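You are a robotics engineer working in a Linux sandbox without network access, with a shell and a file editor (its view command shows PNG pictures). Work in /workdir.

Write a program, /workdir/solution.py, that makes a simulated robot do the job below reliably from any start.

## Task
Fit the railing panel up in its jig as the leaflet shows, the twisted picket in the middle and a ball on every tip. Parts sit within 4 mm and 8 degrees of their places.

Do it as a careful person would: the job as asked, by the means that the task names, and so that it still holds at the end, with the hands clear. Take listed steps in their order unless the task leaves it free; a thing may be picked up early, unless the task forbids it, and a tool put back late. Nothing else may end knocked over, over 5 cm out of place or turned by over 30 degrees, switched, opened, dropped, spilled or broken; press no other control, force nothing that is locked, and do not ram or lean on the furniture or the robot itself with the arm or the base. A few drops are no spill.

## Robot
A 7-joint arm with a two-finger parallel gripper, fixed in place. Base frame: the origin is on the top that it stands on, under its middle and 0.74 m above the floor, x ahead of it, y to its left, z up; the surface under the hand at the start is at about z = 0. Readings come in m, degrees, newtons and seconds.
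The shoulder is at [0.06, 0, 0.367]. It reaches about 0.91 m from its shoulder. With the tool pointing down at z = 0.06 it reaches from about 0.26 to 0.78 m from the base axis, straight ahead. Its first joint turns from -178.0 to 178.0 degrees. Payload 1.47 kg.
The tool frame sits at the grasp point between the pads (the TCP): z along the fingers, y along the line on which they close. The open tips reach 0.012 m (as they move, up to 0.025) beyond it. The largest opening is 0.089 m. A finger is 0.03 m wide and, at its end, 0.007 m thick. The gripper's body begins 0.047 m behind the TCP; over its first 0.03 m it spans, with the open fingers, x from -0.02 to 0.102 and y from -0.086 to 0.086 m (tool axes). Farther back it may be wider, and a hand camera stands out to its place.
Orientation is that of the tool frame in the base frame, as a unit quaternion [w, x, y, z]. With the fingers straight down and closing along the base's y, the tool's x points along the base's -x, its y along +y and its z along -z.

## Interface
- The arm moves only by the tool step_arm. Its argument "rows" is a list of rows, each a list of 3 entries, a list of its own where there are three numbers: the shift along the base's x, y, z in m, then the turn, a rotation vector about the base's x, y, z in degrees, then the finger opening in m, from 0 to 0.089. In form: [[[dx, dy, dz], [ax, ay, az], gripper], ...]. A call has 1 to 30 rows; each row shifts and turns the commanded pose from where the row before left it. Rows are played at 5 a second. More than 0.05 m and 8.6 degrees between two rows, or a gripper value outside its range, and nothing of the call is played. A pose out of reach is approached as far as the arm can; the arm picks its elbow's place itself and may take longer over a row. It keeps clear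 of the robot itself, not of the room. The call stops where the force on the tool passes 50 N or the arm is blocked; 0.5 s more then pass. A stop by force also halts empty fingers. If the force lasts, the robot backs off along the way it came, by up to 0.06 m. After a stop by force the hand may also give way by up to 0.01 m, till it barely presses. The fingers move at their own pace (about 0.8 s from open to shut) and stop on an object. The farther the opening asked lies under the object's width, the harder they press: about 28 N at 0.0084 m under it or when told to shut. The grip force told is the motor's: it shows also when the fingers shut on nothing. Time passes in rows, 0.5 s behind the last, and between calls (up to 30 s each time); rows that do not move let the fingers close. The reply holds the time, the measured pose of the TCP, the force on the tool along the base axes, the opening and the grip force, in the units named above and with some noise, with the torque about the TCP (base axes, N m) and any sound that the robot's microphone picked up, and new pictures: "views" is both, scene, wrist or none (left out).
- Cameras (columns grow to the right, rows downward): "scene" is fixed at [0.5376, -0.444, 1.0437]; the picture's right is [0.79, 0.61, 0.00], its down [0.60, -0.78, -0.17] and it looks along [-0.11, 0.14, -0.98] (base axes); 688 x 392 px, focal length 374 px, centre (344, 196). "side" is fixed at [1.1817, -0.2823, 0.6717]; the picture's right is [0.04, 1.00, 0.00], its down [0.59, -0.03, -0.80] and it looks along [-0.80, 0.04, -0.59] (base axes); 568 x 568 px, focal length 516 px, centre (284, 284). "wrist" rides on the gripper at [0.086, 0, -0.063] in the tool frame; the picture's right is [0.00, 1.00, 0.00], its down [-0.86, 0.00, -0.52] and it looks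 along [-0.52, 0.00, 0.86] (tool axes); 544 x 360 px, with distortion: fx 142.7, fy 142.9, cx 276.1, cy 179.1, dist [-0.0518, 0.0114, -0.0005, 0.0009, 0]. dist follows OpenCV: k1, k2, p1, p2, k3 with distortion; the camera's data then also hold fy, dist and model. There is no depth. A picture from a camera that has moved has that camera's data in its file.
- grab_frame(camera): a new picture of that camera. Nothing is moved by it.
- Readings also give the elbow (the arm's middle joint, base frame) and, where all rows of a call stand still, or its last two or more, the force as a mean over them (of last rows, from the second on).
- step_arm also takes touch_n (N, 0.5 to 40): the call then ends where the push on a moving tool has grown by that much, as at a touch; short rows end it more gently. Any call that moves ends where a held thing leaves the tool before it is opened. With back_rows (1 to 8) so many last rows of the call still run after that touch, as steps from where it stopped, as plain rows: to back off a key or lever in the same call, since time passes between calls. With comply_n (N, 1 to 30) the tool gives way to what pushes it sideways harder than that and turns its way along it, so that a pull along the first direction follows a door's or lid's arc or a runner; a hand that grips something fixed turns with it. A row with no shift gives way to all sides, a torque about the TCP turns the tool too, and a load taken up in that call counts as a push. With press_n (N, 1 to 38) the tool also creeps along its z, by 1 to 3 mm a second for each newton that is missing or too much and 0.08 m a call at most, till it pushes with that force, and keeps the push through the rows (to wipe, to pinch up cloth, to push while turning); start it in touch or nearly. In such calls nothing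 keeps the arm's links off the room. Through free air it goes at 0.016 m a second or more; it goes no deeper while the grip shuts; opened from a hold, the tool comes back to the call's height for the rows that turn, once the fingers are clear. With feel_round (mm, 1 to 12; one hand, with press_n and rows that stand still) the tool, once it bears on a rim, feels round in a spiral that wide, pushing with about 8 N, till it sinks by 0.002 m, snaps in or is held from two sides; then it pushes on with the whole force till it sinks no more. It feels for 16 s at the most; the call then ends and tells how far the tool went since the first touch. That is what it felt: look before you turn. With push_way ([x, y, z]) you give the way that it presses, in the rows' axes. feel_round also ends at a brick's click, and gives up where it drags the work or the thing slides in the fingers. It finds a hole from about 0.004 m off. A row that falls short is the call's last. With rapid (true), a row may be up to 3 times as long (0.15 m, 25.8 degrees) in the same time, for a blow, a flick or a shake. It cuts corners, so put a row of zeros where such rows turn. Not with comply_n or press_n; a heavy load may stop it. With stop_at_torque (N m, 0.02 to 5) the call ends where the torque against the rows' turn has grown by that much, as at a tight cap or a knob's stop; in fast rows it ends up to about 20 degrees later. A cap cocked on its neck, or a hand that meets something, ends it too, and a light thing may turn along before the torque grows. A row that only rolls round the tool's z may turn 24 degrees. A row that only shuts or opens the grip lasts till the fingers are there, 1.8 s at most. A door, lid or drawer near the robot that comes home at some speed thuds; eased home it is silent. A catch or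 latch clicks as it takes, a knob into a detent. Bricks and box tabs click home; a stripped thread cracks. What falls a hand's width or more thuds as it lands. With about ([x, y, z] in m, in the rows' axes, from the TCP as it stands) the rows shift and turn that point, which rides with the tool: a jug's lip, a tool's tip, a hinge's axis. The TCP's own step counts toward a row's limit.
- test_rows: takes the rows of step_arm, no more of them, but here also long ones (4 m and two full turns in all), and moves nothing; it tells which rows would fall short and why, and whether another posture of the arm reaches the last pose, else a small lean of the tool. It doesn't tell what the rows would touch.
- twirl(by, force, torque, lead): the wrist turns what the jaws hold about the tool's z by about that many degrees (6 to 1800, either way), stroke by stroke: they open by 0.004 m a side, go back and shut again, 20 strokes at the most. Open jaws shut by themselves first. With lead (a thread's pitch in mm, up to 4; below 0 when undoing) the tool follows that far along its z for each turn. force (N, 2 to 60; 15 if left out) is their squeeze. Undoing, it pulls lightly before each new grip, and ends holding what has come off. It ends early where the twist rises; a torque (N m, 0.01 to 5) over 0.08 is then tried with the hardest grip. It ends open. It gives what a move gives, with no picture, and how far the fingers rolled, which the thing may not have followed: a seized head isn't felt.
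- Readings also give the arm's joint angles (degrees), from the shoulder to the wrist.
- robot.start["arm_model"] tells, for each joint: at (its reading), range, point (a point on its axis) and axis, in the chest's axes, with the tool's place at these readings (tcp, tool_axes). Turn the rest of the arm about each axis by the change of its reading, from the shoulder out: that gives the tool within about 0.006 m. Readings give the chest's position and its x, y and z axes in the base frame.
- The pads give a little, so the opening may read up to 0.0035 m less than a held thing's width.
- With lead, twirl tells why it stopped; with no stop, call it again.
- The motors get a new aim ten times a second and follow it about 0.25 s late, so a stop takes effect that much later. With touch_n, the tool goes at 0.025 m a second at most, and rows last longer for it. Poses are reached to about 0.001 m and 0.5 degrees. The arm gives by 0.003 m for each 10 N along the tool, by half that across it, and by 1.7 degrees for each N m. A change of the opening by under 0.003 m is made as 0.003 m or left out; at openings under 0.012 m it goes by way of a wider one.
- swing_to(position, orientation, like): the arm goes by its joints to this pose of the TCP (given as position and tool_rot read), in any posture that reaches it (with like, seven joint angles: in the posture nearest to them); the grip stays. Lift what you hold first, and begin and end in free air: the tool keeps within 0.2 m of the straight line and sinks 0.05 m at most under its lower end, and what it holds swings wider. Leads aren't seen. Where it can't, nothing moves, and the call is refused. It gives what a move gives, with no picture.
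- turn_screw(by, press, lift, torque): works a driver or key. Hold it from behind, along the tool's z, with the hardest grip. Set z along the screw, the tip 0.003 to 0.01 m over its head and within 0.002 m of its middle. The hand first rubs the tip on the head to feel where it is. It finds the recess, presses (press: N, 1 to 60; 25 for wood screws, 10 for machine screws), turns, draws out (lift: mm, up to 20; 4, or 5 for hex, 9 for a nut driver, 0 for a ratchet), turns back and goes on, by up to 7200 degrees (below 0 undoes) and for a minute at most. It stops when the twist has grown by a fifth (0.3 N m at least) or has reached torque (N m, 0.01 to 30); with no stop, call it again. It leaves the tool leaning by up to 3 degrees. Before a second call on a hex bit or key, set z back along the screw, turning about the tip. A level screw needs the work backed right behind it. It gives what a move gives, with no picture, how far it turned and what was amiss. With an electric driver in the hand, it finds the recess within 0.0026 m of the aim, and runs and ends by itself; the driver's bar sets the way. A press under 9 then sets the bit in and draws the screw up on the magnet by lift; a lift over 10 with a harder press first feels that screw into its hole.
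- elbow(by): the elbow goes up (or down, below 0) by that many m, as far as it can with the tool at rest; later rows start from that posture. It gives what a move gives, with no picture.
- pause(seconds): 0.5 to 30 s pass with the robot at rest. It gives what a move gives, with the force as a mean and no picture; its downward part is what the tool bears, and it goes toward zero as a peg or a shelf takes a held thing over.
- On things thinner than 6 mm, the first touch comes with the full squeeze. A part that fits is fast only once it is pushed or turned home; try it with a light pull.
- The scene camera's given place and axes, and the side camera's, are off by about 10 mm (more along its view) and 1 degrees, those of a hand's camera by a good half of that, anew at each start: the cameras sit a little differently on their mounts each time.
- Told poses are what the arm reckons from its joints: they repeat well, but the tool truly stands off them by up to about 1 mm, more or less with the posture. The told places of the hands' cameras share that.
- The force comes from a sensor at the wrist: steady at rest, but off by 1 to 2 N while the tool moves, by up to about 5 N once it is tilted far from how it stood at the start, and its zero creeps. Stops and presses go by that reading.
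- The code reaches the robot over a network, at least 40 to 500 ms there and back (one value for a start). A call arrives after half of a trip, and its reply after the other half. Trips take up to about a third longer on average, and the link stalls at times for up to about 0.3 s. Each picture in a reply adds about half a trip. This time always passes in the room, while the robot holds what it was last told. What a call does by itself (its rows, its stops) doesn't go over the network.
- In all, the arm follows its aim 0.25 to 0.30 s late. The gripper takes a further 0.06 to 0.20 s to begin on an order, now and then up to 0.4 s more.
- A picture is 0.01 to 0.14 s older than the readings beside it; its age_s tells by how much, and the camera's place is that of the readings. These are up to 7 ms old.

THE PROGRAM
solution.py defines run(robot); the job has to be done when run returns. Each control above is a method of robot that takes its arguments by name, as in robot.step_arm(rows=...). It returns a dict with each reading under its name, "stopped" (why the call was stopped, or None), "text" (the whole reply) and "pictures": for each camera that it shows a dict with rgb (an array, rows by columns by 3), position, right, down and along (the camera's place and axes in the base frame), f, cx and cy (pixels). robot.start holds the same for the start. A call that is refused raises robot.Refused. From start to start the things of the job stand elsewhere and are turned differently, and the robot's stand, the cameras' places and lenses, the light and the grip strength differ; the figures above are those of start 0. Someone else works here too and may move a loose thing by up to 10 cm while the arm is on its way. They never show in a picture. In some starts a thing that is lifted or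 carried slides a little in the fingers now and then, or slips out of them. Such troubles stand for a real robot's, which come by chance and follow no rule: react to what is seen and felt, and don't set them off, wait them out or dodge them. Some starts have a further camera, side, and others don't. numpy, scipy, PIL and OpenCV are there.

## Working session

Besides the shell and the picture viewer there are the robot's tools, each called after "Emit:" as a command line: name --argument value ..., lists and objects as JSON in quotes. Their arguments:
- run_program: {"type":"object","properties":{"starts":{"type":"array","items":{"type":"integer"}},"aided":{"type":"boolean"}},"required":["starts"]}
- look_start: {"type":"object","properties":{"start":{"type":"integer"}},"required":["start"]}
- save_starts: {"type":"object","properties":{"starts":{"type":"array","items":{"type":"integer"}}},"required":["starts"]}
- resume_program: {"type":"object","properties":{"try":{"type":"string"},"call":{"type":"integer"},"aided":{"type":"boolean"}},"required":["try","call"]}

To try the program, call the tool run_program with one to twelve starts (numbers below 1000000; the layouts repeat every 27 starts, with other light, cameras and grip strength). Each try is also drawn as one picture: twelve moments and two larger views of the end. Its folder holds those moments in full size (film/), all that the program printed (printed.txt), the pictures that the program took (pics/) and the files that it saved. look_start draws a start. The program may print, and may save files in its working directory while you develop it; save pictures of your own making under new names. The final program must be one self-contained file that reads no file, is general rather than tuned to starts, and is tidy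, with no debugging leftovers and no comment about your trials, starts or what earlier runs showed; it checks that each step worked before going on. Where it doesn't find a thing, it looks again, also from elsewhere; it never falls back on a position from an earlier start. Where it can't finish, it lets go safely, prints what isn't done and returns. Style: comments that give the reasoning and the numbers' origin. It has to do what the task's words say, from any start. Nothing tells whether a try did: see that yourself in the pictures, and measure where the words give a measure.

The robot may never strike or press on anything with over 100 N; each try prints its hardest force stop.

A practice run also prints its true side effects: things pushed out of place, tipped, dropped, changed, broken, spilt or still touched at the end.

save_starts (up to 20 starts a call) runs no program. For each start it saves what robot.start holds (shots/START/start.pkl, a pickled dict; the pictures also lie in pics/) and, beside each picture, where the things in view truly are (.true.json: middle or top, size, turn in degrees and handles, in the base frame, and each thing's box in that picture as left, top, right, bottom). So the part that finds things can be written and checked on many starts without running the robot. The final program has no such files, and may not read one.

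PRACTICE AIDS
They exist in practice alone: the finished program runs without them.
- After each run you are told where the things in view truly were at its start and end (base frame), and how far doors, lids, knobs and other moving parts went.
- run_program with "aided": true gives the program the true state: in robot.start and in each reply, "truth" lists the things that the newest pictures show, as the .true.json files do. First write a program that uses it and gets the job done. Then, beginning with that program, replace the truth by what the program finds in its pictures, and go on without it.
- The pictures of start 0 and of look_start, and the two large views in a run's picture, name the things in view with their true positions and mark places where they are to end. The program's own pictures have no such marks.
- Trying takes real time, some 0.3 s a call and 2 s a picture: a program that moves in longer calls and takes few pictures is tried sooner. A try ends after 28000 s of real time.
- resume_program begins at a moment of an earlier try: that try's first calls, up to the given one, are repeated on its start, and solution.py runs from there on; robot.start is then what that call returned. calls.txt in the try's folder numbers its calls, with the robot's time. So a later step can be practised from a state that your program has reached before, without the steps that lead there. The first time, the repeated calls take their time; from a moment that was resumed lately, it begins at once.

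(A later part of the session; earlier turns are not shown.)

View /tmp/a.png

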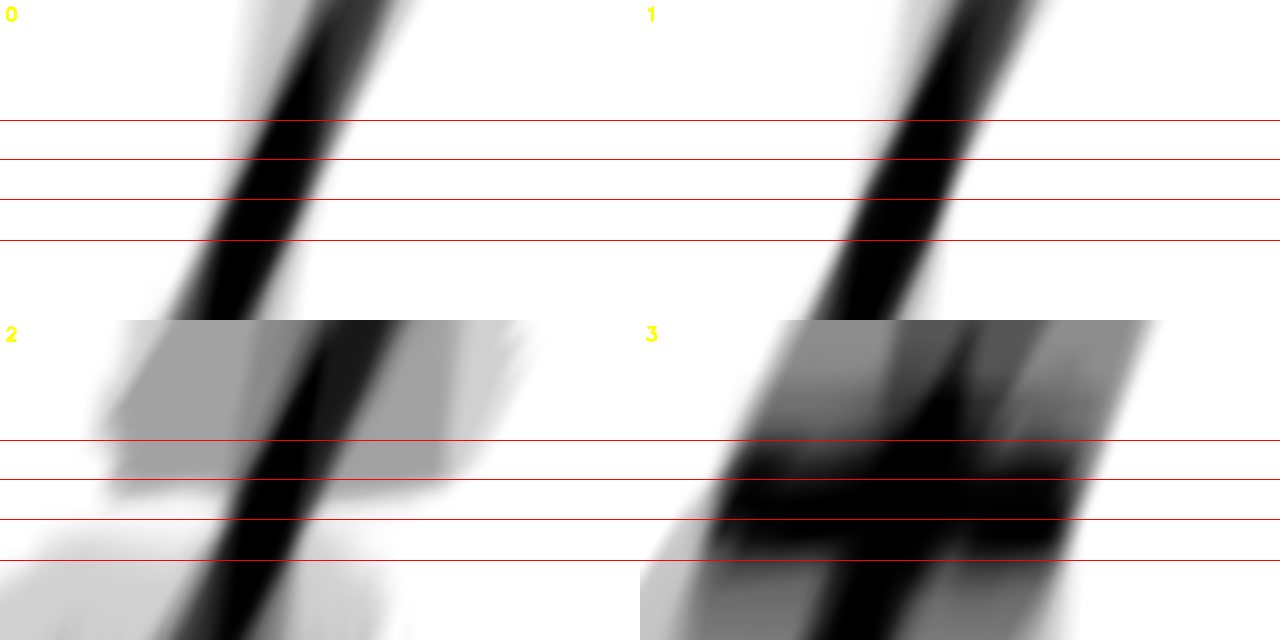

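```bash
cd /workdir && ls dev/src && wc -l dev/src/*.py && cat dev/mk.sh && cat dev/ed.py
```

```text
10_head.py
15_parts.py
20_arm.py
30_vision.py
35_find.py
38_room.py
40_job.py
    72 dev/src/10_head.py
   152 dev/src/15_parts.py
   164 dev/src/20_arm.py
   350 dev/src/30_vision.py
   369 dev/src/35_find.py
   284 dev/src/38_room.py
   647 dev/src/40_job.py
  2038 total
#!/bin/bash
cd /workdir; cat dev/src/*.py $@ > solution.py; python3 -m pyflakes solution.py 2>/dev/null; python3 -c "import ast;ast.parse(open('solution.py').read())"; wc -l solution.py
def sub(f,a,b,n=1):
    s=open(f).read(); assert s.count(a)>=1,(f,a); assert n==0 or s.count(a)==n,(f,a,s.count(a)); open(f,'w').write(s.replace(a,b))
def cut(f,a,b,new):
    s=open(f).read(); i=s.index(a); j=s.index(b,i) if b else len(s); open(f,'w').write(s[:i]+new+s[j:])
H,P,A,V,F,R,J=('/workdir/dev/src/'+n+'.py' for n in ('10_head','15_parts','20_arm','30_vision','35_find','38_room','40_job')); D='/workdir/dev/debug.py'
```

```bash
cd /workdir && cat dev/src/*job*.py 2>/dev/null | head -700
```

```text
# --------------------------------------------------------------------------------------------
# The job
# --------------------------------------------------------------------------------------------

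# The leaflet's steps: a part and its hole, counted from the middle and away from the robot.
# Large balls come before their small neighbours stand in the way of the fingers.
STEPS = ((TUBE, 0), (POST, 2), (POST, -2), (PLAIN, -1), (TWISTED, 0), (PLAIN, 1), (SHOE, 1), (SHOE, -1),
         (FLAT, 0), (LARGE, -2), (LARGE, 2), (SMALL, -1), (SMALL, 0), (SMALL, 1))
FITTED_AT = {TUBE: 0.018, FLAT: 0.172, SHOE: TUBE_TOP, LARGE: FLAT_TOP, SMALL: FLAT_TOP,
             **dict.fromkeys(BARS, 0.098)}

# Where to look from: the TCP along, across and over the jig's middle, then yaw and lean.
FIRST_LOOK = (-0.03, 0, 0.28, 180, 20)
JIG_LOOKS = ((0, -0.055, 0.09, 270), (0.06, 0, 0.08, 180), (0, 0.055, 0.09, 90), (-0.06, 0, 0.08, 0))
TABLE_LOOKS = ((0, -0.04, 0.28, 180, 20), (0.17, 0.08, 0.28, 180, 25), (0.17, -0.12, 0.28, 180, 25),
               (0.24, 0.06, 0.28, 90, 20), (-0.04, 0.02, 0.28, 90, 20))
RACK_LOOKS = ((-0.2, -0.03, 0.26, 180), (-0.2, -0.06, 0.26, 135), (-0.19, -0.03, 0.26, 0))
PLACE_LOOKS = ((0, 0.27, 90), (0.04, 0.28, 90), (-0.07, 0.25, 90, -15))  # level with a hole
# Each look round is shifted against the one before, so that what was hidden shows.
LOOK_SHIFTS = ((0, 0, 0), (0.04, -0.04, 0.02), (-0.02, 0.03, 0))

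# Spots to try, in steps lengthways and sideways, when a part does not go in where it was aimed.
PECKS = ((0, 0), (1, 0), (-1, 0), (0, 1), (0, -1), (2, 0), (-2, 0))


class Job:
    def __init__(self, robot):
        self.robot, self.arm = robot, Arm(robot)
        self.eye = Eye(self.arm.pose, robot.start["pictures"]["wrist"])
        self.jig = self.jig_views = self.survey = self.clutter = self.first_clutter = None
        self.fitted, self.loose = set(), []  # steps that are done; things still to be fitted
        self.held = None  # the thing in the jaws, with its pose in the tool's frame
        self.way_back = []  # that thing's poses on its way back to where it was taken
        self.laid = None  # the thing that was last set down
        self.spots_used = []  # where things were set down since a part was last fitted
        self.under_way = None  # the step that has been begun and is not yet seen to be done
        self.failures = []  # things, and grips on them, that came to nothing
        self.look_shifts = cycle(LOOK_SHIFTS)

    @property
    def open_steps(self):
        return [step for step in STEPS if step not in self.fitted]

    def in_panel(self, kind, hole):
        return Thing(kind, self.jig @ Pose([PITCH * hole, 0, FITTED_AT[kind]]))

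    def panel(self, steps):
        return [Thing(JIG, self.jig), *(self.in_panel(*step) for step in steps)]

    def on_jig(self, thing):
        return Thing(JIG, self.jig).meets(thing.middle * [1, 1, 0])

    def is_stray(self, thing):
        """Whether it is a bar out of the rack, which stands 0.26 m from the jig's middle towards the robot."""
        return thing.kind in BARS and not (thing.on_end and self.jig.inv()(thing.middle)[0] < -0.2)

    def room(self, without=None, steps=None):
        """The free space with those steps done; by default, as things stand."""
        things = self.panel(steps or self.fitted) + [thing for thing in self.loose if thing is not without]
        return Room(self.arm, self.survey, np.maximum(self.clutter, self.survey.heights(things)))

    def over_jig(self, u, v, z, yaw, lean=0):
        return self.jig @ Pose([u, v, z], hand(yaw, lean))

    # ---- Looking ---------------------------------------------------------------------------

    def view(self):
        return View(self.eye, self.arm.reply["pictures"]["wrist"], self.arm.pose.p, self.arm.width)

    def look(self, *goals):
        self.arm.travel(*goals, rest=2, views="wrist")
        return self.view()

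    def look_from(self, places, shift=(0, 0, 0)):
        """Views from places over the jig, with nothing in the way between them."""
        views = []
        for place in places:
            self.arm.swing(self.arm.drawn_in(self.over_jig(*place).moved(shift)))
            views.append(self.look())
        return views

    def find_jig(self):
        """Look where the fixed cameras show a blue plate, then all round; calibrate on the plate."""
        fixed = [Picture(picture) for name, picture in self.robot.start["pictures"].items() if name != "wrist"]
        hints = sorted((plate for picture in fixed for plate in blue_plates(picture)), key=lambda plate: plate[0])
        spots = [pose.p for misfit, pose in hints if misfit < 0.15]
        spots += [turn(EZ, heading(self.arm.pose.p) + angle) @ [0.45, 0, 0] for angle in (0, 40, -40, 80, -80)]
        self.arm.opening = 0.089  # Wide open, the fingers hide the least.
        for spot in spots:
            self.arm.rise(0.42)
            self.arm.swing(Pose(spot, hand(heading(spot) + 180)).at(0.4), stride=360)
            plates = blue_plates(self.look())
            if not plates or plates[0][0] > 0.1:
                continue
            self.jig = plates[0][1]
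            views = self.jig_views = self.look_from([FIRST_LOOK])
            self.eye.wood = wood_colour(views[0], self.jig)
            self.jig = min(blue_plates(views[0]) + plates[:1], key=lambda plate: plate[0])[1]
            self.arm.swing(self.over_jig(*JIG_LOOKS[0]).at(0.2))
            views += self.look_from(JIG_LOOKS)
            self.jig, support = calibrate(views, self.jig)
            if support > 0.5:
                return
        raise Mishap("the jig was not found")

    def failures_on(self, thing):
        return sum(alike(failed.kind) is alike(thing.kind) and np.linalg.norm(failed.middle - thing.middle) < 0.02
                   for failed, _ in self.failures)

    def look_round(self, credit=0.0):
        """Find all the parts that are not yet fitted, and what else is in the way.

        `credit` is added to the scores: what is accepted on credit is still checked from close by.
        """
        self.arm.opening = 0.089
        self.arm.rise(0.28)  # over all that stands on the table
        views = self.look_from(TABLE_LOOKS + RACK_LOOKS, self.jig.R @ next(self.look_shifts))
        first = self.first_clutter is None
        if first:  # Views from afar settle the plate's direction best.
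            self.jig = calibrate(self.jig_views + views[:len(TABLE_LOOKS)], self.jig)[0]
            self.jig_views.clear()
        survey = self.survey = Survey(views, self.jig)
        wanted = Counter(alike(kind) for kind, _ in self.open_steps)
        panel, before, self.loose = self.panel(self.fitted), self.loose, []

        def add(found):
            for thing in found:
                # What stood there at the first look and was no part then is less likely to be one now.
                old = 0 if first else np.mean(survey.under(self.first_clutter, thing.points) > 0)
                thing.score += credit - 0.03 * self.failures_on(thing) - 0.15 * old
            chosen = select(found, wanted, self.loose + panel[1:])
            wanted.subtract(alike(thing.kind) for thing in chosen)
            self.loose += chosen

        # While both rails are loose, one may have been taken for the other: they are told apart anew.
        add([survey.still_there(thing, panel + before) for thing in before if self.fitted or thing.kind not in RAILS])
        # Bars stand in their rack, 6 mm up; one that was dropped may have landed on end near the jig.
        for some, middle in ((views[-4:], (-0.26, 0, 0.006)), (views[:len(TABLE_LOOKS)], (0, 0, 0))):
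            if wanted[POST] + wanted[PLAIN]:
                add(Survey(some, self.jig).standing_bars(self.jig(middle), panel + self.loose))
        pickets = {bar: twistedness(views[-4:-1], bar) for bar in self.loose if bar.kind is PLAIN and bar.on_end}
        # Plain pickets reach 0.03, the twisted one 0.075 or more.
        if max(pickets.values(), default=0) > 0.04 and all(thing.kind is not TWISTED for thing in panel + self.loose):
            max(pickets, key=pickets.get).kind = TWISTED
        for kinds in (RAILS, BARS):
            kinds = [kind for kind in kinds if wanted[alike(kind)]]
            if kinds:
                add(survey.long_parts(kinds, panel + self.loose))
        add([thing for kind in FITTINGS if wanted[kind] for thing in survey.fittings(kind, panel + self.loose)])
        for kind in BALLS:
            if wanted[kind] and (FLAT, 0) in self.fitted:
                add(survey.on_rail(kind, self.in_panel(FLAT, 0), panel + self.loose))
        clutter = survey.clutter(panel + self.loose)
        self.clutter = np.maximum(clutter, survey.racks(panel + self.loose))
        if first:
            self.first_clutter = clutter

    def inspect(self, step, fallen=False):
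        """Look at a step's place and note whether its part is in. Returns the part if it is perched there.

        A ball that has fallen on its tip may lean along the line of sight, so it takes all views to tell.
        """
        (kind, hole), thing, views = step, self.in_panel(*step), []
        others = [bar for bar in self.panel(self.fitted - {step}) if bar.kind in BARS and kind not in RAILS
                  and not bar.meets(thing.pose.at(0.1).p)]
        self.arm.opening = 0.06
        self.fitted.add(step)
        for place in PLACE_LOOKS:
            self.cruise(self.over_jig(PITCH * hole, *place))
            views.append(self.look())
            if not (fallen and kind in BALLS) and is_in_place(views[-1], thing, others):
                return None
        seen = perched(views, thing, others)
        if seen and np.linalg.norm(seen.middle - thing.middle) < 0.003:
            return None
        self.fitted.discard(step)
        return seen

    def find(self, kind):
        """A loose part of that kind. Of the pickets, the one nearest the base, as the rest hem it in.

        A bar that is out of its rack comes first, and a missing one is sought first: it may be in the next one's way.
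        """
        wanted = sum(alike(other) is alike(kind) for other, _ in self.open_steps) if kind in BARS else 1
        for credit in (None, 0, 0.08, 0.16):
            if credit is not None:
                self.look_round(credit)
            found = [thing for thing in self.loose if alike(thing.kind) is alike(kind)]
            if len(found) >= (1 if credit else wanted) or self.laid in found:
                break
        if self.laid in found:
            return self.laid
        return min(found, key=lambda thing: (not self.is_stray(thing), np.hypot(*thing.middle[:2])), default=None)

    # ---- Taking and leaving ----------------------------------------------------------------

    def cruise(self, goal):
        first, second, posture = self.room().route(goal, self.held)
        self.arm.travel(first)
        self.arm.swing(second, posture)
        if np.linalg.norm(second.p - goal.p) > MM:
            self.arm.travel(goal)

    def rank(self, thing, options, room, way=None):
        """Grips, or rakes that go that way, with their costs, the cheapest first. A touch costs 100."""
        costs, poses = zip(*options)
        paths = [[pose.moved(back * retreat(thing, pose)) for back in (0.12, 0.06)]
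                 + (way_out(thing, pose)[::3] if way is None else [pose, pose.moved(RAKE * way)]) for pose in poses]
        openings = [open_width(thing, pose.R) if way is None else 0 for pose in poses]
        costs = costs + 100 * np.maximum(1 - room.ease_along(paths, openings), 0)
        for _, failed in self.failures:  # The fingers come down in the same place when the hand is turned round.
            costs += [40 * (np.linalg.norm(pose.p - failed.p) < 0.02
                            and np.abs(np.diag(pose.R.T @ failed.R)[1:]).min() > 0.9) for pose in poses]
        return sorted(zip(costs, poses), key=lambda option: option[0])

    def choose_grip(self, thing):
        """A slanted grip for a fallen thing if there is room for one, or else one from above, with its cost.

        A bar is first laid out by its middle, where the jaws can tell whether it is twisted.
        """
        room = self.room(without=thing)
        if not thing.upright and (thing.kind in FITTINGS or thing.kind in BARS and thing is self.laid):
            cost, pose = self.rank(thing, slanted_grips(thing), room)[0]
            if cost < 30:
                return cost, pose
        cost, pose = self.rank(thing, grips(thing), room)[0]
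        if cost > 60 and thing.kind in FITTINGS:
            cost, pose = self.rank(thing, grips(thing) + edge_grips(thing), room)[0]
        return (cost, pose) if cost < 200 else (np.inf, None)

    def track(self, view, thing, pose, whole=True):
        """Check in a close view that the thing is still there, and correct the tool's pose to suit."""
        others = [other for other in self.loose if other.distance(thing.middle) < 0.1]
        seen = fit_closely(view, thing, others)
        turned = seen.on_edge != thing.on_edge
        if whole and (turned or thing.kind in FITTINGS):
            # From close by the true posture fits better by 0.2 or more, and a wrong one by 0.12 at the most.
            rival = seen if turned else other_posture(view, seen, others)
            if rival.score > (0.6 if turned else max(seen.score + 0.18, LEAST_SCORE[thing.kind])):
                self.loose.append(rival)
                self.failures[-1] = (thing, Pose())  # The grip is not to blame.
                raise Misjudged(f"the {thing.kind.name} rests otherwise than it seemed")
        # A rail's holes show only with the bright table behind them.
        shifted = thing.kind in RAILS and seen.upright and not self.on_jig(seen) and holes_match([view], seen) < 0.35
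        # Between the fingers a silver ball scores as little as 0.3; bare table scores under 0.1.
        if turned or shifted or seen.score < 0.22 or np.linalg.norm(seen.middle - thing.middle) > 0.012:
            raise Mishap(f"the {thing.kind.name} is not where it was")
        if thing.kind in BARS and thing.upright:  # Seen end on, it is placed worse than from afar.
            return thing, pose
        spin = turn(EZ, 0 if thing.on_end else heading(seen.axis) - heading(thing.axis))
        return seen, top_grip(seen, spin @ pose.R).moved(spin @ (pose.p - top_grip(thing, pose.R).p))

    def approach(self, thing, pose):
        """Go to 40 mm short of a pose at a thing, looking on the way, since someone may move it."""
        self.failures.append((thing, pose))
        self.cruise(pose.moved(0.12 * retreat(thing, pose)))
        self.loose.remove(thing)
        for distance in (0.12, 0.06):
            thing, pose = self.track(self.look(pose.moved(distance * retreat(thing, pose))), thing, pose)
        self.arm.settle(pose.moved(0.04 * retreat(thing, pose)))
        return thing, pose

    def rake(self, thing):
        """Draw a thing out to where the jaws fit round it. Returns False if there is no way to."""
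< truncated lines 267-353 >
... on its lower finger.
        across = arm.aim.R[:, 1]
        arm.travel(arm.drawn_in(arm.aim.moved(0.06 * (EZ - across[2] * across)), arm.angles), step=0.015)

    def is_handy(self, thing, room):
        """Whether a thing can be taken, in that room, in a way that gets it nearer to being fitted."""
        fallen = not thing.upright and thing.kind not in RAILS
        options = [option for option in (slanted_grips if fallen else grips)(thing) if option[0] < 20]
        return self.rank(thing, options, room)[0][0] < 20

    def set_down(self, avoid=None):
        """Leave the held thing on the nearest bare spot from which it will be handy, well off `avoid`."""
        arm, survey, kind, grip = self.arm, self.survey, self.held.kind, self.held.pose
        waits = kind in (FLAT, *FITTINGS)  # It may have to wait for the bars, which travel in lanes beside the jig.
        now, later = self.room(), self.room(steps=STEPS if waits else None)
        spots = [spot for spot in survey.grid[::10, ::10][now.across[0][::10, ::10] > 0.03]
                 if not waits or max(np.abs(self.jig.inv()(spot)[:2]) - [0.23, 0.095]) > 0]
        # A spot that led nowhere may have something in the way that the pictures do not show.
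        spots = [spot for spot in spots if (not avoid or avoid.distance(spot) > 0.12)
                 and all(np.linalg.norm(spot - used) > 0.03 for used in self.spots_used)]
        # The arm works best up to 0.62 m from its base.
        here = arm.aim(self.held.middle) * [1, 1, 0]
        here *= min(1, 0.62 / np.linalg.norm(here))
        spots.sort(key=lambda spot: np.linalg.norm(spot - here))
        axes = [self.jig.R @ turn(EZ, yaw) @ setting_axes(self.held) for yaw in range(0, 360, 30)]
        axes.sort(key=lambda R: np.linalg.norm(rotvec(R @ arm.aim.R.T)))
        for spot, R in product(spots[:150] + spots[150::4], axes):
            thing = resting(kind, spot, R @ grip.R)
            pose, thing = thing.pose @ grip.inv(), tumbled(thing)
            if (now.clearance(thing.points * [1, 1, 0]).min() > (0.025 if kind in FITTINGS else 0.012)
                    and now.ease_along([[pose.moved(z * EZ) for z in (0.04, 0, 0.06)]], arm.width + 0.014) >= 1
                    and self.is_handy(thing, later)):
                break
        else:
            raise Mishap(f"there is no room to set the {kind.name} down")
        self.cruise(pose.moved(0.04 * EZ))
        self.check_hold()
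        if self.note_turning():
            self.set_down(avoid)
            return
        self.spots_used.append(spot)
        arm.travel(pose.moved(0.012 * EZ))
        arm.feel(-0.02 * EZ, 3)
        self.check_hold()
        if arm.pose.p[2] > pose.p[2] + 0.009:
            raise Mishap(f"something is in the way of the {kind.name}")
        self.release()
        self.laid = thing
        self.loose.append(thing)

    def recover(self):
        """After a mishap: put back what is still held, and back away with open jaws."""
        arm = self.arm
        if self.held and arm.holds:
            arm.go(arm.aim.moved(0.03 * EZ), step=0.01)
            path = [pose @ self.held.pose.inv() for pose in self.way_back]
            self.cruise(path[0])
            arm.follow(path[1:-1])
            arm.go(path[-1], step=0.004, pace=4, touch_n=6)
        if arm.holds:
            arm.jaws(arm.width + 0.014)
        self.held = None
        arm.go(arm.drawn_in(arm.aim.moved(-0.05 * arm.aim.R[:, 2]), arm.angles), step=0.015)

    # ---- Fitting ---------------------------------------------------------------------------

    def holding(self, position, yaw):
        """The tool's pose that holds the part upright at that place, turned so against the jig."""
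        return Pose(position, self.jig.R @ turn(EZ, yaw)) @ self.held.pose.inv()

    def insert(self, goal, yaw, step, slack):
        """Lower a rail or bar to its place; it is in if it comes within `slack` of the full depth.

        It starts 28 mm up, for 20 mm of engagement and room for what it may have sunk in the jaws.
        """
        arm, home = self.arm, self.holding(goal, yaw)
        for peck in PECKS:
            above = home.moved(self.jig.R @ [*(step * np.array(peck)), 0.028])
            arm.settle(above)
            arm.feel(-0.036 * EZ, 8)
            self.check_hold()
            if arm.pose.p[2] < home.p[2] + slack:
                return True
            arm.travel(arm.aim.at(above.p[2]), step=0.01)
        return False

    def fit_rail(self, goal, _):
        # A rail fits either way round: it keeps the way that is nearer.
        yaw = 180 * round(heading(self.jig.R.T @ self.arm.aim.R @ self.held.axis) / 180)
        self.cruise(self.holding(goal + 0.04 * EZ, yaw))
        measured = self.measure()
        # The jig leaves the tube about 1 mm of play; the tips' tapers leave the flat rail more.
        fitted = self.insert(goal, yaw, *((1.2 * MM, 0.006) if self.held.kind is TUBE else (1.5 * MM, 0.009)))
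        if not (fitted or measured):
            raise Mishap(f"the {self.held.kind.name} sits badly in the jaws")
        return fitted

    def fit_bar(self, goal, attempt):
        # A bar that was reared has the camera down beside it, and the wrist far out to that side.
        arm, yaws = self.arm, (0, 90, 270, 180)
        paths = [[self.holding(goal + z * EZ, yaw) for z in (0.07, 0)] for yaw in yaws]
        yaw = yaws[np.argmax(np.minimum(self.room().ease_along(paths, arm.width + 0.014), 1))]
        # Its foot shows well only against bare wood: look at it in a lane beside the jig.
        side = {90: 1, 270: -1}.get(yaw, np.sign(self.jig.inv()(arm.aim.p)[1]) * (-1) ** attempt)
        self.cruise(self.holding(goal + self.jig.R @ [0, 0.06 * side, 0.07], yaw))
        self.measure()
        # It may have sunk by up to the 45 mm that the pads overlap it: feel that on the tube, beside the hole.
        beside = self.jig.R @ [-0.014 if self.jig.inv()(goal)[0] > 0.01 else 0.014, 0, TUBE_TOP - JIG_TOP]
        on_tube = self.holding(goal + beside, yaw)
        arm.travel(on_tube.moved(0.05 * EZ))
        touched = arm.feel(-0.06 * EZ, 3, step=2.5 * MM)
        self.check_hold()
        if not touched:
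            raise Mishap("the tube rail is not under the bar")
        sunk = arm.pose.p[2] - on_tube.p[2]
        arm.travel(arm.aim.moved(0.012 * EZ), step=0.01)
        if sunk > 0.005:  # Then the picture was read wrongly, too.
            self.held.pose = self.held.pose @ Pose(-sunk * EZ)
            return False
        return self.insert(goal, yaw, 2.5 * MM, 0.009)

    def fit_round(self, goal, _):
        """Put a shoe or ball on a tip. Its hole is square: turn it under a light push until it drops."""
        arm, tip = self.arm, Pose(goal).at(TIP).p
        self.cruise(self.holding(tip + 0.065 * EZ, 30))
        self.measure()
        on_tip = self.holding(tip, 30)
        # A shoe is led down until the hand's body, 47 mm behind the TCP, is 3 mm over the tips; it slides the rest.
        lowest = TIP + 0.003 - min((on_tip.R @ [x, 0, -0.047])[2] for x in (-0.02, 0.102))
        for peck in PECKS[:5]:  # First along the camera's view, of which the picture tells least.
            above = on_tip.moved(self.jig.R @ turn(EZ, 30) @ [*(2 * MM * np.array(peck)), 0.006])
            arm.settle(above)
            arm.feel(-0.018 * EZ, 2)
            # Askew, it sinks 2 to 3 mm on the taper; in line, a ball sinks 12 mm and a shoe on and on.
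            for _ in range(3):
                left = 110 - rotvec(arm.pose.R @ on_tip.R.T)[2]
                if left < 10:
                    break
                if arm.pose.p[2] > on_tip.p[2] - 0.006 and any(
                        arm.twist(self.held.pose.p, left / 2) for _ in range(2)):
                    arm.twist(self.held.pose.p, -4)
                arm.feel((lowest - arm.aim.p[2]) * EZ, 7)
                self.check_hold()
                if arm.pose.p[2] < on_tip.p[2] - (0.025 if self.held.kind is SHOE else 0.008):
                    return True
                on_tip = on_tip.at(max(on_tip.p[2], arm.pose.p[2]))  # It may sit lower in the jaws than it seemed.
            arm.travel(arm.aim.at(above.p[2] + 0.004), step=0.01)
        return False

    def fit(self):
        """Fit the held part at the first open step of its kind, measuring it anew after each failure.

        A shoe or ball that misses gets tilted in the jaws: it goes back on the table, which squares it up.
        """
        kind = self.held.kind
        step = next((step for step in self.open_steps if step[0] is kind), None)
        if not step:
            raise Mishap(f"no {kind.name} is wanted")
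        self.under_way = step
        how = self.fit_rail if kind in RAILS else self.fit_bar if kind in BARS else self.fit_round
        if not any(how(self.in_panel(*step).pose.p, attempt) for attempt in range(1 if kind in FITTINGS else 4)):
            raise Mishap(f"the {kind.name} does not go in")
        self.fitted.add(step)
        self.spots_used.clear()
        self.release()
        self.confirm(step)

    def confirm(self, step):
        self.under_way = step
        self.inspect(step)
        if step not in self.fitted:
            raise Mishap(f"the {step[0].name} is not in its place")
        self.under_way = None

    def clear_round(self, thing):
        """Move away the nearest part that hems a thing in. Returns False if there is none to move.

        A standing bar goes to its hole, since it would not be safe on end anywhere else.
        """
        gaps = {other: thing.distance(other.middle * [1, 1, 0]) for other in self.loose if other is not thing}
        for other in sorted(gaps, key=gaps.get):
            standing = other.kind in BARS and other.upright and (TUBE, 0) in self.fitted
            if gaps[other] < 0.1 and (standing or other.kind in FITTINGS):
                cost, pose = self.choose_grip(other)
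                if cost < (200 if standing else 100):  # The rack is always a tight place.
                    self.fetch(other, pose)
                    if standing:
                        self.fit()
                    else:
                        self.set_down(avoid=thing)
                    return True
        return False

    def advance(self):
        """Handle one part. Returns False if the part that is due cannot be found."""
        kind, awkward = self.open_steps[0][0], []
        if len(self.fitted) == 1 and not any(map(self.is_stray, self.loose)):
            # Standing bars will be in the arm's way: set right what leans or lies, and fetch far fittings nearer.
            if len(self.loose) < len(self.open_steps):
                self.look_round(credit=0.08)
            awkward = [thing for thing in self.loose if thing.kind in (FLAT, *FITTINGS) and not thing.upright
                       or thing.kind in FITTINGS and not self.is_handy(thing, self.room(thing, STEPS))]
        thing = min(awkward, key=lambda thing: np.hypot(*thing.middle[:2])) if awkward else self.find(kind)
        if not thing:
            return False
        cost, pose = self.choose_grip(thing)
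        if cost + 40 * self.failures_on(thing) > 110 and not (thing.kind in BARS and thing.on_end):
            remedies = (self.clear_round, self.rake) if thing.kind in FITTINGS else (self.rake, self.clear_round)
            if any(remedy(thing) for remedy in remedies):
                return True
        if not pose:
            self.failures.append((thing, Pose()))
            self.loose.remove(thing)
            raise Mishap(f"the {thing.kind.name} is out of reach")
        self.fetch(thing, pose)
        # One that was perched on a tip may sit askew in the jaws: the table squares it up.
        if awkward or not can_fit(self.held) or thing.kind in FITTINGS and thing.pose.p[2] > FLAT_TOP + 0.003:
            self.set_down()
        else:
            self.fit()
        return True

    def feels_home(self, rail):
        """Press a rail down between its outer holes, and feel its height: caught on an edge, it looks much the same."""
        arm, level = self.arm, rail.points[:, 2].max() + tip_reach(0)
        arm.jaws(0)
        for along in (-1.5 * PITCH, 1.5 * PITCH):
            above = self.over_jig(along, 0, 0, 270).at(level + 0.03)
            self.cruise(above)
            arm.feel(-0.035 * EZ, 6)
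            proud = arm.pose.p[2] - level
            arm.travel(above)
            if proud > 0.0035:  # The table's height and the arm's reckoning are each good to 1 mm.
                return False
        return True

    def take_stock(self):
        """After a mishap. A part that fell over its place may have gone in, or be perched there."""
        self.recover()
        step = self.under_way
        self.laid = step and self.inspect(step, fallen=True)
        if step in self.fitted and step[0] in RAILS and not self.feels_home(self.in_panel(*step)):
            self.fitted.remove(step)
            self.laid = self.in_panel(*step)
        if step in self.fitted:
            self.under_way = None
        self.look_round()
        if self.laid and not any(thing.kind is self.laid.kind and thing.distance(self.laid.middle) < 0.02
                                 for thing in self.loose):
            self.loose.append(self.laid)

    def build(self):
        self.find_jig()
        self.look_round()
        troubled, rounds = False, Counter()
        # A fallen part takes up to four rounds. More than four such tries would only push things about.
        while rounds[len(self.fitted)] < 16:
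            rounds[len(self.fitted)] += 1
            try:
                if troubled:
                    self.take_stock()
                troubled = False
                if not self.open_steps:
                    # The balls only sit on their tips: see that none has been brushed off since.
                    for step in STEPS[-5:]:
                        self.confirm(step)
                    return
                if not self.advance():
                    print("Stopped: the next part is nowhere to be seen")
                    return
            except Mishap as mishap:
                print("Trying again:", mishap)
                troubled = troubled or not isinstance(mishap, Misjudged)
        raise Mishap("too many tries at one part")

    def withdraw(self):
        """Put back what is held, if that can be done, and take the hand clear."""
        for move in (self.recover, lambda: self.arm.rise(0.36)):
            try:
                move()
            except (Mishap, self.robot.Refused) as trouble:
                print("While withdrawing:", trouble)


def run(robot):
    job = Job(robot)
    try:
        job.build()
    except (Mishap, robot.Refused) as trouble:
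        print("Stopped:", trouble)
    job.withdraw()
    if job.open_steps:
        print("Not fitted:", ", ".join(kind.name for kind, _ in job.open_steps))
    else:
        print("The panel is fitted up.")
```

```bash
cd /workdir && sed -n 262,358p dev/src/40_job.py
```

```text
        self.arm.settle(pose.moved(0.04 * retreat(thing, pose)))
        return thing, pose

    def rake(self, thing):
        """Draw a thing out to where the jaws fit round it. Returns False if there is no way to."""
        if thing.kind in RAILS and self.on_jig(thing):  # It would be forced against the lugs or the tips.
            return False
        arm, room = self.arm, self.room(without=thing)
        options = [(cost + 20 * i, pose, way) for i, way in enumerate(room.ways_to_rake(thing))
                   for cost, pose in self.rank(thing, rakes(thing, way), room, way)[:1] if cost < 130]
        if not options:
            return False
        _, pose, way = min(options, key=lambda option: option[0])
        arm.opening = 0.06  # Shut fingers would hide it.
        thing, pose = self.approach(thing, pose)
        arm.jaws(0)
        arm.feel(pose.p + 0.003 * EZ - arm.aim.p, 4, step=4 * MM) or arm.feel(-0.02 * EZ, 3)
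        arm.go(arm.aim.moved(RAKE * way), step=4 * MM, press_n=7, push_way=[0, 0, -1])
        arm.aim = arm.pose
        arm.travel(arm.aim.moved(0.05 * retreat(thing, pose)), step=0.015)
        self.look_round()
        return True

    def fetch(self, thing, pose):
        """Take a thing up with the tool at about that pose."""
        arm, known = self.arm, thing is self.laid
        arm.opening = open_width(thing, pose.R)
        thing, pose = self.approach(thing, pose)
        arm.feel(-0.04 * retreat(thing, pose), 5, step=4 * MM, rest=2, views="wrist")
        if np.linalg.norm(arm.pose.p - pose.p) > 0.005:
            raise Mishap(f"the fingers met something beside the {thing.kind.name}")
        if np.linalg.norm(self.track(self.view(), thing, pose, whole=False)[1].p - arm.pose.p) > 0.006:
            raise Mishap(f"the {thing.kind.name} is not between the fingers")
        # 8.4 mm under the width gives the full squeeze. A bar may slide on to its thinner end,
        # and a rail that lies askew may turn on edge.
        arm.jaws(min(grip_width(thing, pose.R), thing.kind.width) - 0.012 if thing.kind in FITTINGS else 0)
        self.held, path = self.identify(thing, known), way_out(thing, arm.aim)
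        self.way_back = [pose @ self.held.pose for pose in path[::-1]]
        self.failures = [(failed, grip) for failed, grip in self.failures if failed.distance(thing.middle) > 0.02]
        arm.follow(path[1:-1])
        arm.travel(path[-1], step=0.012)
        self.check_hold()
        self.note_turning()

    def identify(self, thing, known):
        """What the jaws hold, going by its width, with its pose in the tool's frame."""
        width, kind, grip = self.arm.width, thing.kind, self.arm.pose.inv() @ thing.pose
        # The twist is 16 mm wide. In the rack the pads may end above it, so there the pictures count, too.
        if alike(kind) is PLAIN and not (known or kind is TWISTED and thing.on_end):
            kind = TWISTED if width > 0.0135 else PLAIN
        if kind in BARS and grip.R[2, 2] > 0:  # The end nearer the hand becomes the top.
            grip = grip @ Pose(R=turn(EY, 180))
        held = squared(Thing(kind, grip))
        # A shoe may be caught by its neck, the twisted picket by its plain end and a leaning rail on edge.
        most = 0.02 if kind in RAILS and not thing.upright else {SHOE: 0.009, TWISTED: 0.005}.get(kind, 0.0035)
        least = -0.02 if kind in FITTINGS and not can_stand(held) else -0.003  # A fallen one may stay askew.
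        if not self.arm.holds or not least < grip_width(held, np.eye(3)) - width < most:
            raise Mishap(f"the jaws closed to {width / MM:.0f} mm, which is no {kind.name}")
        return held

    def check_hold(self):
        if not self.arm.holds:
            raise Mishap(f"the {self.held.kind.name} slipped out")

    def note_turning(self):
        """A rail that was caught askew may turn on edge in the jaws at any time. Returns True if it now has."""
        held = self.held
        if held.kind not in RAILS or self.arm.width > held.kind.width - 0.005 or abs(held.pose.R[1, 2]) > 0.999:
            return False
        self.held = turned_on_edge(held)
        self.way_back = [pose @ held.pose.inv() @ self.held.pose for pose in self.way_back]
        return True

    def measure(self):
        """Update where the held thing sits. Returns False if the picture does not bear it out.

        Between the pads it can sink, and swing about the jaws' line; along that line they keep it centred.
        """
        view = self.look()
        self.check_hold()
        # A bar is seen nearly end on, which tells nothing of how far it has sunk; a rail's edges tell little.
        sinking = 3 if self.held.kind in FITTINGS else 1 if self.held.kind in RAILS else 0.5
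        seen = refine_held(view, self.held, (1.5, 0.5, sinking, 0.3, 3, 0.5))
        if seen.score > 0.45:
            self.held.pose = seen.pose.moved((self.held.middle - seen.middle) * EY)
        return seen.score > 0.45

    def release(self):
        arm = self.arm
        arm.jaws(arm.width + 0.014)
        self.held = None
        # Upwards in the plane of the pads: a rolled hand would else lift what leans on its lower finger.
        across = arm.aim.R[:, 1]
        arm.travel(arm.drawn_in(arm.aim.moved(0.06 * (EZ - across[2] * across)), arm.angles), step=0.015)

    def is_handy(self, thing, room):
        """Whether a thing can be taken, in that room, in a way that gets it nearer to being fitted."""
```

```bash
cd /workdir && cat dev/src/10_head.py dev/src/15_parts.py dev/src/20_arm.py
```

```text
"""Fit up the railing panel in its jig, in the order of the leaflet."""

from collections import Counter, namedtuple
from functools import cached_property, lru_cache, partial
from itertools import cycle, product

import cv2
import numpy as np
from scipy.ndimage import gaussian_filter1d
from scipy.spatial.transform import Rotation

MM = 0.001
EX, EY, EZ = np.eye(3)


def unit(v):
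    return v / np.linalg.norm(v, axis=-1, keepdims=True)


def turn(axis, degrees):
    return Rotation.from_rotvec(np.radians(degrees) * np.asarray(axis, float)).as_matrix()


def rotvec(R):
    """The rotation vector of a matrix, in degrees."""
    return Rotation.from_matrix(R).as_rotvec(degrees=True)


def heading(v):
    return np.degrees(np.arctan2(v[1], v[0]))


def wrap(angle, period=360.0):
    return (angle + period / 2) % period - period / 2


class Pose:
    """A rigid placement: a rotation R, then a shift p."""

    def __init__(self, p=(0, 0, 0), R=np.eye(3)):
        self.p, self.R = np.array(p, float), np.array(R, float)

    def __matmul__(self, other):
        return Pose(self.p + self.R @ other.p, self.R @ other.R)

    def __call__(self, points):
        return self.p + np.asarray(points, float) @ self.R.T

    def inv(self):
        return Pose(-self.p @ self.R, self.R.T)

    def moved(self, shift):
        return Pose(self.p + shift, self.R)

    def at(self, z):
        return Pose([self.p[0], self.p[1], z], self.R)


def hand(yaw, lean=0.0):
    """Tool axes for fingers that point down, with the camera facing the heading `yaw`.

    A positive lean swings the finger tips towards the camera's side, which raises the camera.
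    """
    return turn(EZ, yaw) @ turn(EY, lean) @ np.diag([-1.0, 1.0, -1.0])


class Mishap(Exception):
    """A step did not work out; the caller looks again and decides how to go on."""


class Misjudged(Mishap):
    """A closer look has changed the plan. Nothing has been touched."""


# --------------------------------------------------------------------------------------------
# The parts. Sizes in mm, measured in close pictures and by the grip.
# --------------------------------------------------------------------------------------------

Solid = namedtuple("Solid", "shape middle half")  # shape: box, rod (along z), ball or hole


class Kind:
    """A sort of part: its colour, its width between the jaws and the solids that make it up."""

    def __init__(self, name, colour, width, solids):
        self.name, self.colour, self.width, self.solids = name, colour, width, solids


def solid(shape, half_x, half_y, bottom, top, x=0.0):
    return Solid(shape, np.array([x, 0, (bottom + top) / 2]) * MM,
                 np.array([half_x, half_y, (top - bottom) / 2]) * MM)


def rail_kind(name, width, height):
    holes = [solid("hole", 6, 6, height / 2 - 2, height / 2, x=65 * i) for i in range(-2, 3)]
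    return Kind(name, "steel", width * MM,
                [solid("box", 150, width / 2, -height / 2, height / 2)] + holes)


def bar_kind(name, colour, width, *waist):
    # Both ends taper from 12 to 7 mm square over their last 4 mm.
    return Kind(name, colour, width * MM,
                [solid("box", 6, 6, -86, 86), solid("box", 3.5, 3.5, -90, 90), *waist])


def ball_kind(name, colour, radius, centre):
    return Kind(name, colour, 2 * radius * MM,
                [solid("ball", radius, radius, centre - radius, centre + radius),
                 solid("rod", 12, 12, 0, 12), solid("rod", 8.5, 8.5, 12, 20)])


# Rails lie along their x and bars along their z, both about their middles.
# Shoes and balls have their origin in the middle of the face that they stand on.
JIG = Kind("jig", "blue", 0.08, [solid("box", 180, 40, 0, 8)])
TUBE = rail_kind("tube rail", 30, 20)
FLAT = rail_kind("flat rail", 25, 8)
POST = bar_kind("end post", "iron", 20, solid("box", 10, 10, -70, 70))
PLAIN = bar_kind("plain picket", "iron", 12)
TWISTED = bar_kind("twisted picket", "bright iron", 16, solid("rod", 7.5, 7.5, -58, 58))
SHOE = Kind("shoe", "black", 0.029, [solid("rod", 10, 10, 0, 23),
                                     solid("rod", 14.5, 14.5, 1, 9.5), solid("rod", 11.5, 11.5, 13, 21)])
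LARGE = ball_kind("large ball", "silver", 18, 34)
SMALL = ball_kind("small ball", "gold", 12, 29)
RAILS, BARS, BALLS = (TUBE, FLAT), (POST, PLAIN, TWISTED), (LARGE, SMALL)
FITTINGS = (SHOE, *BALLS)


def alike(kind):
    """The two sorts of picket are sought as one."""
    return PLAIN if kind is TWISTED else kind


PITCH = 65 * MM  # from hole to hole
# Heights over the table in the finished panel.
JIG_TOP, TUBE_TOP, FLAT_TOP, TIP = 0.008, 0.028, 0.176, 0.188


def surface(part):
    """Points that span a solid, at most about 15 mm apart."""
    if part.shape in ("box", "hole"):
        points = list(product(*(np.linspace(-1, 1, 2 + int(h / 0.008)) for h in part.half)))
    else:
        levels = np.linspace(-1, 1, 9 if part.shape == "ball" else 2)
        radii = np.sqrt(1 - levels ** 2) if part.shape == "ball" else np.ones(2)
        points = [turn(EZ, angle) @ [r, 0, z] for r, z in zip(radii, levels) for angle in range(0, 360, 30)]
    return part.middle + part.half * np.array(points)


SURFACES = {kind.name: [surface(part) for part in kind.solids] for kind in (JIG, *RAILS, *BARS, *FITTINGS)}


class Thing:
    """A part at a pose, with how well (0 to 1) the pictures bore that out."""

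    def __init__(self, kind, pose, score=1.0):
        self.kind, self.pose, self.score = kind, pose, score

    @property
    def middle(self):
        return self.pose(self.kind.solids[0].middle)

    @property
    def points(self):
        return self.pose(np.vstack(SURFACES[self.kind.name]))

    @property
    def bulk(self):
        """The middle of the box round it."""
        return (self.points.min(0) + self.points.max(0)) / 2

    @property
    def upright(self):
        """Within 15 degrees of the way it is fitted; the jaws square up that much."""
        return self.pose.R[2, 2] > 0.966

    @property
    def on_end(self):
        return abs(self.axis[2]) > 0.8

    @property
    def on_edge(self):
        return self.kind in RAILS and abs(self.pose.R[2, 1]) > 0.8

    @property
    def axis(self):
        """The direction of its length."""
        return self.pose.R[:, 0 if self.kind in RAILS else 2]

    def line(self, count):
        """Points from end to end of a rail or bar."""
        return self.middle + np.linspace(-1, 1, count)[:, None] * max(self.kind.solids[0].half) * self.axis

    def distance(self, point):
        return np.linalg.norm(self.points - point, axis=1).min()

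    def meets(self, point):
        """Whether the point lies within 4 mm of the box round its first solid."""
        _, middle, half = self.kind.solids[0]
        return np.all(np.abs(self.pose.inv()(point) - middle) < half + 0.004)


def resting(kind, spot, R):
    """A part with those axes that rests on a level face, the middle of its first solid over that spot."""
    pose = Pose(spot - R @ kind.solids[0].middle, R)
    return Thing(kind, pose.moved((spot[2] - Thing(kind, pose).points[:, 2].min()) * EZ))


def laid_along(kind, middle, axis, roll=0):
    """A rail or bar along that line, rolled from level by so many degrees, but not sunk into the table."""
    across = unit(np.cross(EZ, axis))
    R = np.column_stack([axis, across, np.cross(axis, across)]) @ turn(EX, roll) @ turn(EY, 90 * (kind in BARS))
    return Thing(kind, Pose(middle - min(Thing(kind, Pose(middle, R)).points[:, 2].min(), 0) * EZ, R))


def lying(kind, direction):
    """Axes of a shoe or ball on its side, its foot towards that heading."""
    # The large ball's sphere is 6 mm thicker than its collar, 34 mm along, which raises it by 10 degrees.
    # A shoe rests on its flange alone, or 12 degrees farther over with its head down too.
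    return turn(EZ, direction) @ turn(EY, {LARGE: -80, SMALL: -90, SHOE: -96}[kind])


def rests(kind):
    """The ways a shoe or ball can rest: standing, on its side or, a shoe only, on its head."""
    return [np.eye(3), *(lying(kind, direction) for direction in range(0, 360, 45))] + [turn(EX, 180)] * (kind is SHOE)


# --------------------------------------------------------------------------------------------
# Moving
# --------------------------------------------------------------------------------------------

def tip_reach(opening):
    """How far the finger tips lie beyond the TCP: 24.5 mm shut, 12 mm wide open."""
    return 0.0245 - 1.58 * opening ** 2


def between(start, goal, step, pace):
    """Poses from start to goal, both included, at most `step` m and `pace` degrees apart."""
    shift, spin = goal.p - start.p, rotvec(goal.R @ start.R.T)
    count = int(np.ceil(max(np.linalg.norm(shift) / step, np.linalg.norm(spin) / pace, 1e-6)))
    return [Pose(start.p + t * shift, turn(spin, t) @ start.R) for t in np.linspace(0, 1, count + 1)]


class Arm:
    """Moves in absolute poses: short ways by rows, long ways by the joints.

    Over long rows the robot lets its elbow drift sideways, as far as the wall. So the posture at the
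    end of every long move is worked out here, with the elbow up.
    """

    # How firmly each joint is kept at its first guess: the third turns the elbow, the fifth the forearm.
    STIFFNESS = np.array([0, 0, 2e-3, 0, 1e-4, 0, 0])

    def __init__(self, robot):
        self.robot = robot
        self.read(robot.start)
        self.aim = self.first_pose = self.pose
        self.opening = min(self.width, 0.089)
        model = robot.start["arm_model"]
        self.joints = list(zip(np.add(robot.start["chest position"], model["point"]),
                               unit(np.array(model["axis"])), model["at"]))
        self.least, self.most = np.array(model["range"]).T
        # The elbow is straight at 23 degrees; 34 leave 3 mm of reach. Bent farther than this, elbow and
        # wrist bring the hand close to the arm. Near the last joint's stop, rows swing the elbow out.
        self.least[3:], self.most[3:] = (34, -130, -65, -170), (168, 130, 150, 170)

    def read(self, reply):
        w, x, y, z = reply["tool_rot"]
        self.reply = reply
        self.pose = Pose(reply["position"], Rotation.from_quat([x, y, z, w]).as_matrix())
        self.angles, self.width = np.array(reply["joint angles"]), reply["grip_width"]

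    @property
    def holds(self):
        """The jaws have stopped well short of the opening asked."""
        return self.width > self.opening + 0.003

    def chain(self, postures):
        """For rows of joint angles: a point on each joint's axis, those axes, the TCP and the tool's axes."""
        p, R, points, axes = np.zeros((len(postures), 3)), np.eye(3), [], []
        for (point, axis, first), angles in zip(self.joints, postures.T):
            points.append(p + R @ point)
            R = R @ turn(axis, angles[:, None] - first)
            axes.append(R @ axis)
            p = points[-1] - R @ point
        return np.stack(points, 1), np.stack(axes, 1), p + R @ self.first_pose.p, R @ self.first_pose.R

    def postures(self, poses, like=None):
        """Joint angles for each pose, near `like` or else with the elbow up. Out of reach, the elbow is straight."""
        tcp, tool = np.array([pose.p for pose in poses]), np.array([pose.R for pose in poses])
        if like is None:  # Face the wrist, 0.27 m behind the TCP, and bend as for work on the table.
            azimuth = heading((tcp - 0.27 * tool[:, :, 2]).T)
            like = np.tile([0.0, 20, 0, 110, 0, 45, 0], (len(poses), 1))
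            like[:, 0], like[:, 6] = azimuth, wrap(azimuth - heading(tool[:, :, 1].T) - 90)
        angles = np.broadcast_to(like, (len(poses), 7)).copy()
        for _ in range(25):  # Damped Newton steps, in which 0.3 m count as much as a radian.
            points, axes, p, R = self.chain(angles)
            slopes = np.dstack([np.cross(axes, p[:, None] - points) / 0.3, axes])
            miss = np.hstack([np.degrees(tcp - p) / 0.3, rotvec(tool @ R.transpose(0, 2, 1))])
            step = np.linalg.solve(slopes @ slopes.transpose(0, 2, 1) + np.diag(self.STIFFNESS + 1e-3),
                                   slopes @ miss[..., None] - (self.STIFFNESS * (angles - like))[..., None])[..., 0]
            angles += step / np.maximum(np.abs(step).max(1, keepdims=True) / 20, 1)
            angles[:, 3] = np.maximum(angles[:, 3], 25)
            if np.abs(step).max() < 0.3:
                break
        angles[np.abs(miss).max(1) > 1, 3] = 23
        angles[:, 6] = wrap(angles[:, 6])
        return angles

    def leeway(self, postures):
        """How many degrees each posture is from the nearest end of a joint's range."""
        return np.minimum(postures - self.least, self.most - postures).min(1)

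    def drawn_in(self, pose, like=None):
        """The pose, moved towards the base as far as it takes to be well within reach."""
        poses = [pose.moved(-k * unit(pose.p * [1, 1, 0])) for k in np.arange(0, 0.2, 0.004)]
        return poses[np.argmax(self.postures(poses, like)[:, 3] > self.least[3] + 7)]

    def go(self, *goals, step=0.035, pace=8.0, rest=0, views="none", **options):
        """Pass through the poses, then stand for `rest` rows. Returns why it stopped, or None."""
        rows = []
        for goal in goals:
            poses, self.aim = between(self.aim, goal, step, pace), goal
            rows += [[(b.p - a.p).tolist(), rotvec(b.R @ a.R.T).tolist(), self.opening]
                     for a, b in zip(poses, poses[1:])]
        rows += [[[0, 0, 0], [0, 0, 0], self.opening]] * rest
        while rows:
            batch, rows = rows[:30], rows[30:]
            self.read(self.robot.step_arm(rows=batch, views="none" if rows else views, **options))
            stopped = self.reply["stopped"] or next((key for key in self.reply if "out of reach" in key), None)
            if stopped:
                self.aim = self.pose
                return stopped
        return None

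    def travel(self, *goals, **options):
        """A move through free air: any stop is a mishap."""
        stopped = self.go(*goals, **options)
        if stopped:
            raise Mishap(stopped)

    def rise(self, z, **options):
        """Go up to that height, and in towards the base if the reach calls for it."""
        self.travel(self.drawn_in(self.aim.at(max(z, self.aim.p[2])), self.angles), **options)

    def swing(self, goal, posture=None, stride=45):
        """Go by the joints, all in step; in strides, so that the robot has no other way to choose."""
        posture = self.postures([goal])[0] if posture is None else posture
        way = np.linspace(self.angles, posture, 2 + int(np.abs(posture - self.angles)[:6].max() / stride))[1:]
        for pose, like in zip([*map(Pose, *self.chain(way)[2:])][:-1] + [goal], way):
            x, y, z, w = Rotation.from_matrix(pose.R).as_quat()
            try:
                self.read(self.robot.swing_to(position=pose.p.tolist(), orientation=[w, x, y, z], like=like.tolist()))
            except self.robot.Refused as refusal:
                raise Mishap(refusal) from None
            self.aim = self.pose if self.reply["stopped"] else pose
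            if self.reply["stopped"]:
                raise Mishap(self.reply["stopped"])

    def follow(self, poses):
        """Go by the joints through poses that lie close together."""
        for pose in poses:
            self.swing(pose, self.postures([pose], self.angles)[0])

    def settle(self, goal):
        """Reach a pose closely: the joints stick by up to 1 mm, so aim off by what is missing."""
        self.travel(goal, rest=2)
        for _ in range(3):
            miss, skew = (goal.p - self.pose.p) * [1, 1, 0], goal.R @ self.pose.R.T
            if np.linalg.norm(miss) < 0.5 * MM and np.linalg.norm(rotvec(skew)) < 0.4:
                break
            self.travel(Pose(self.aim.p + miss, skew @ self.aim.R), rest=2)

    def feel(self, shift, force, step=2 * MM, **options):
        """Shift the tool until it meets that force. Returns True if it did."""
        return bool(self.go(self.aim.moved(shift), step=step, touch_n=force, **options))

    def twist(self, point, degrees):
        """Turn about the vertical through a point of the tool, pushing down with 3 N. Returns True if it jams."""
        rows = [[[0, 0, 0], [0, 0, 2 * int(np.sign(degrees))], self.opening]] * int(abs(degrees) / 2)
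        jam = {"stop_at_torque": 0.06} if degrees > 0 else {}
        self.read(self.robot.step_arm(rows=rows, about=(self.pose.R @ point * [1, 1, 0]).tolist(),
                                      press_n=3, push_way=[0, 0, -1], **jam))
        self.aim = self.pose
        return bool(self.reply["stopped"])

    def jaws(self, opening, **options):
        self.opening = float(np.clip(opening, 0, 0.089))
        self.go(rest=4, **options)
```

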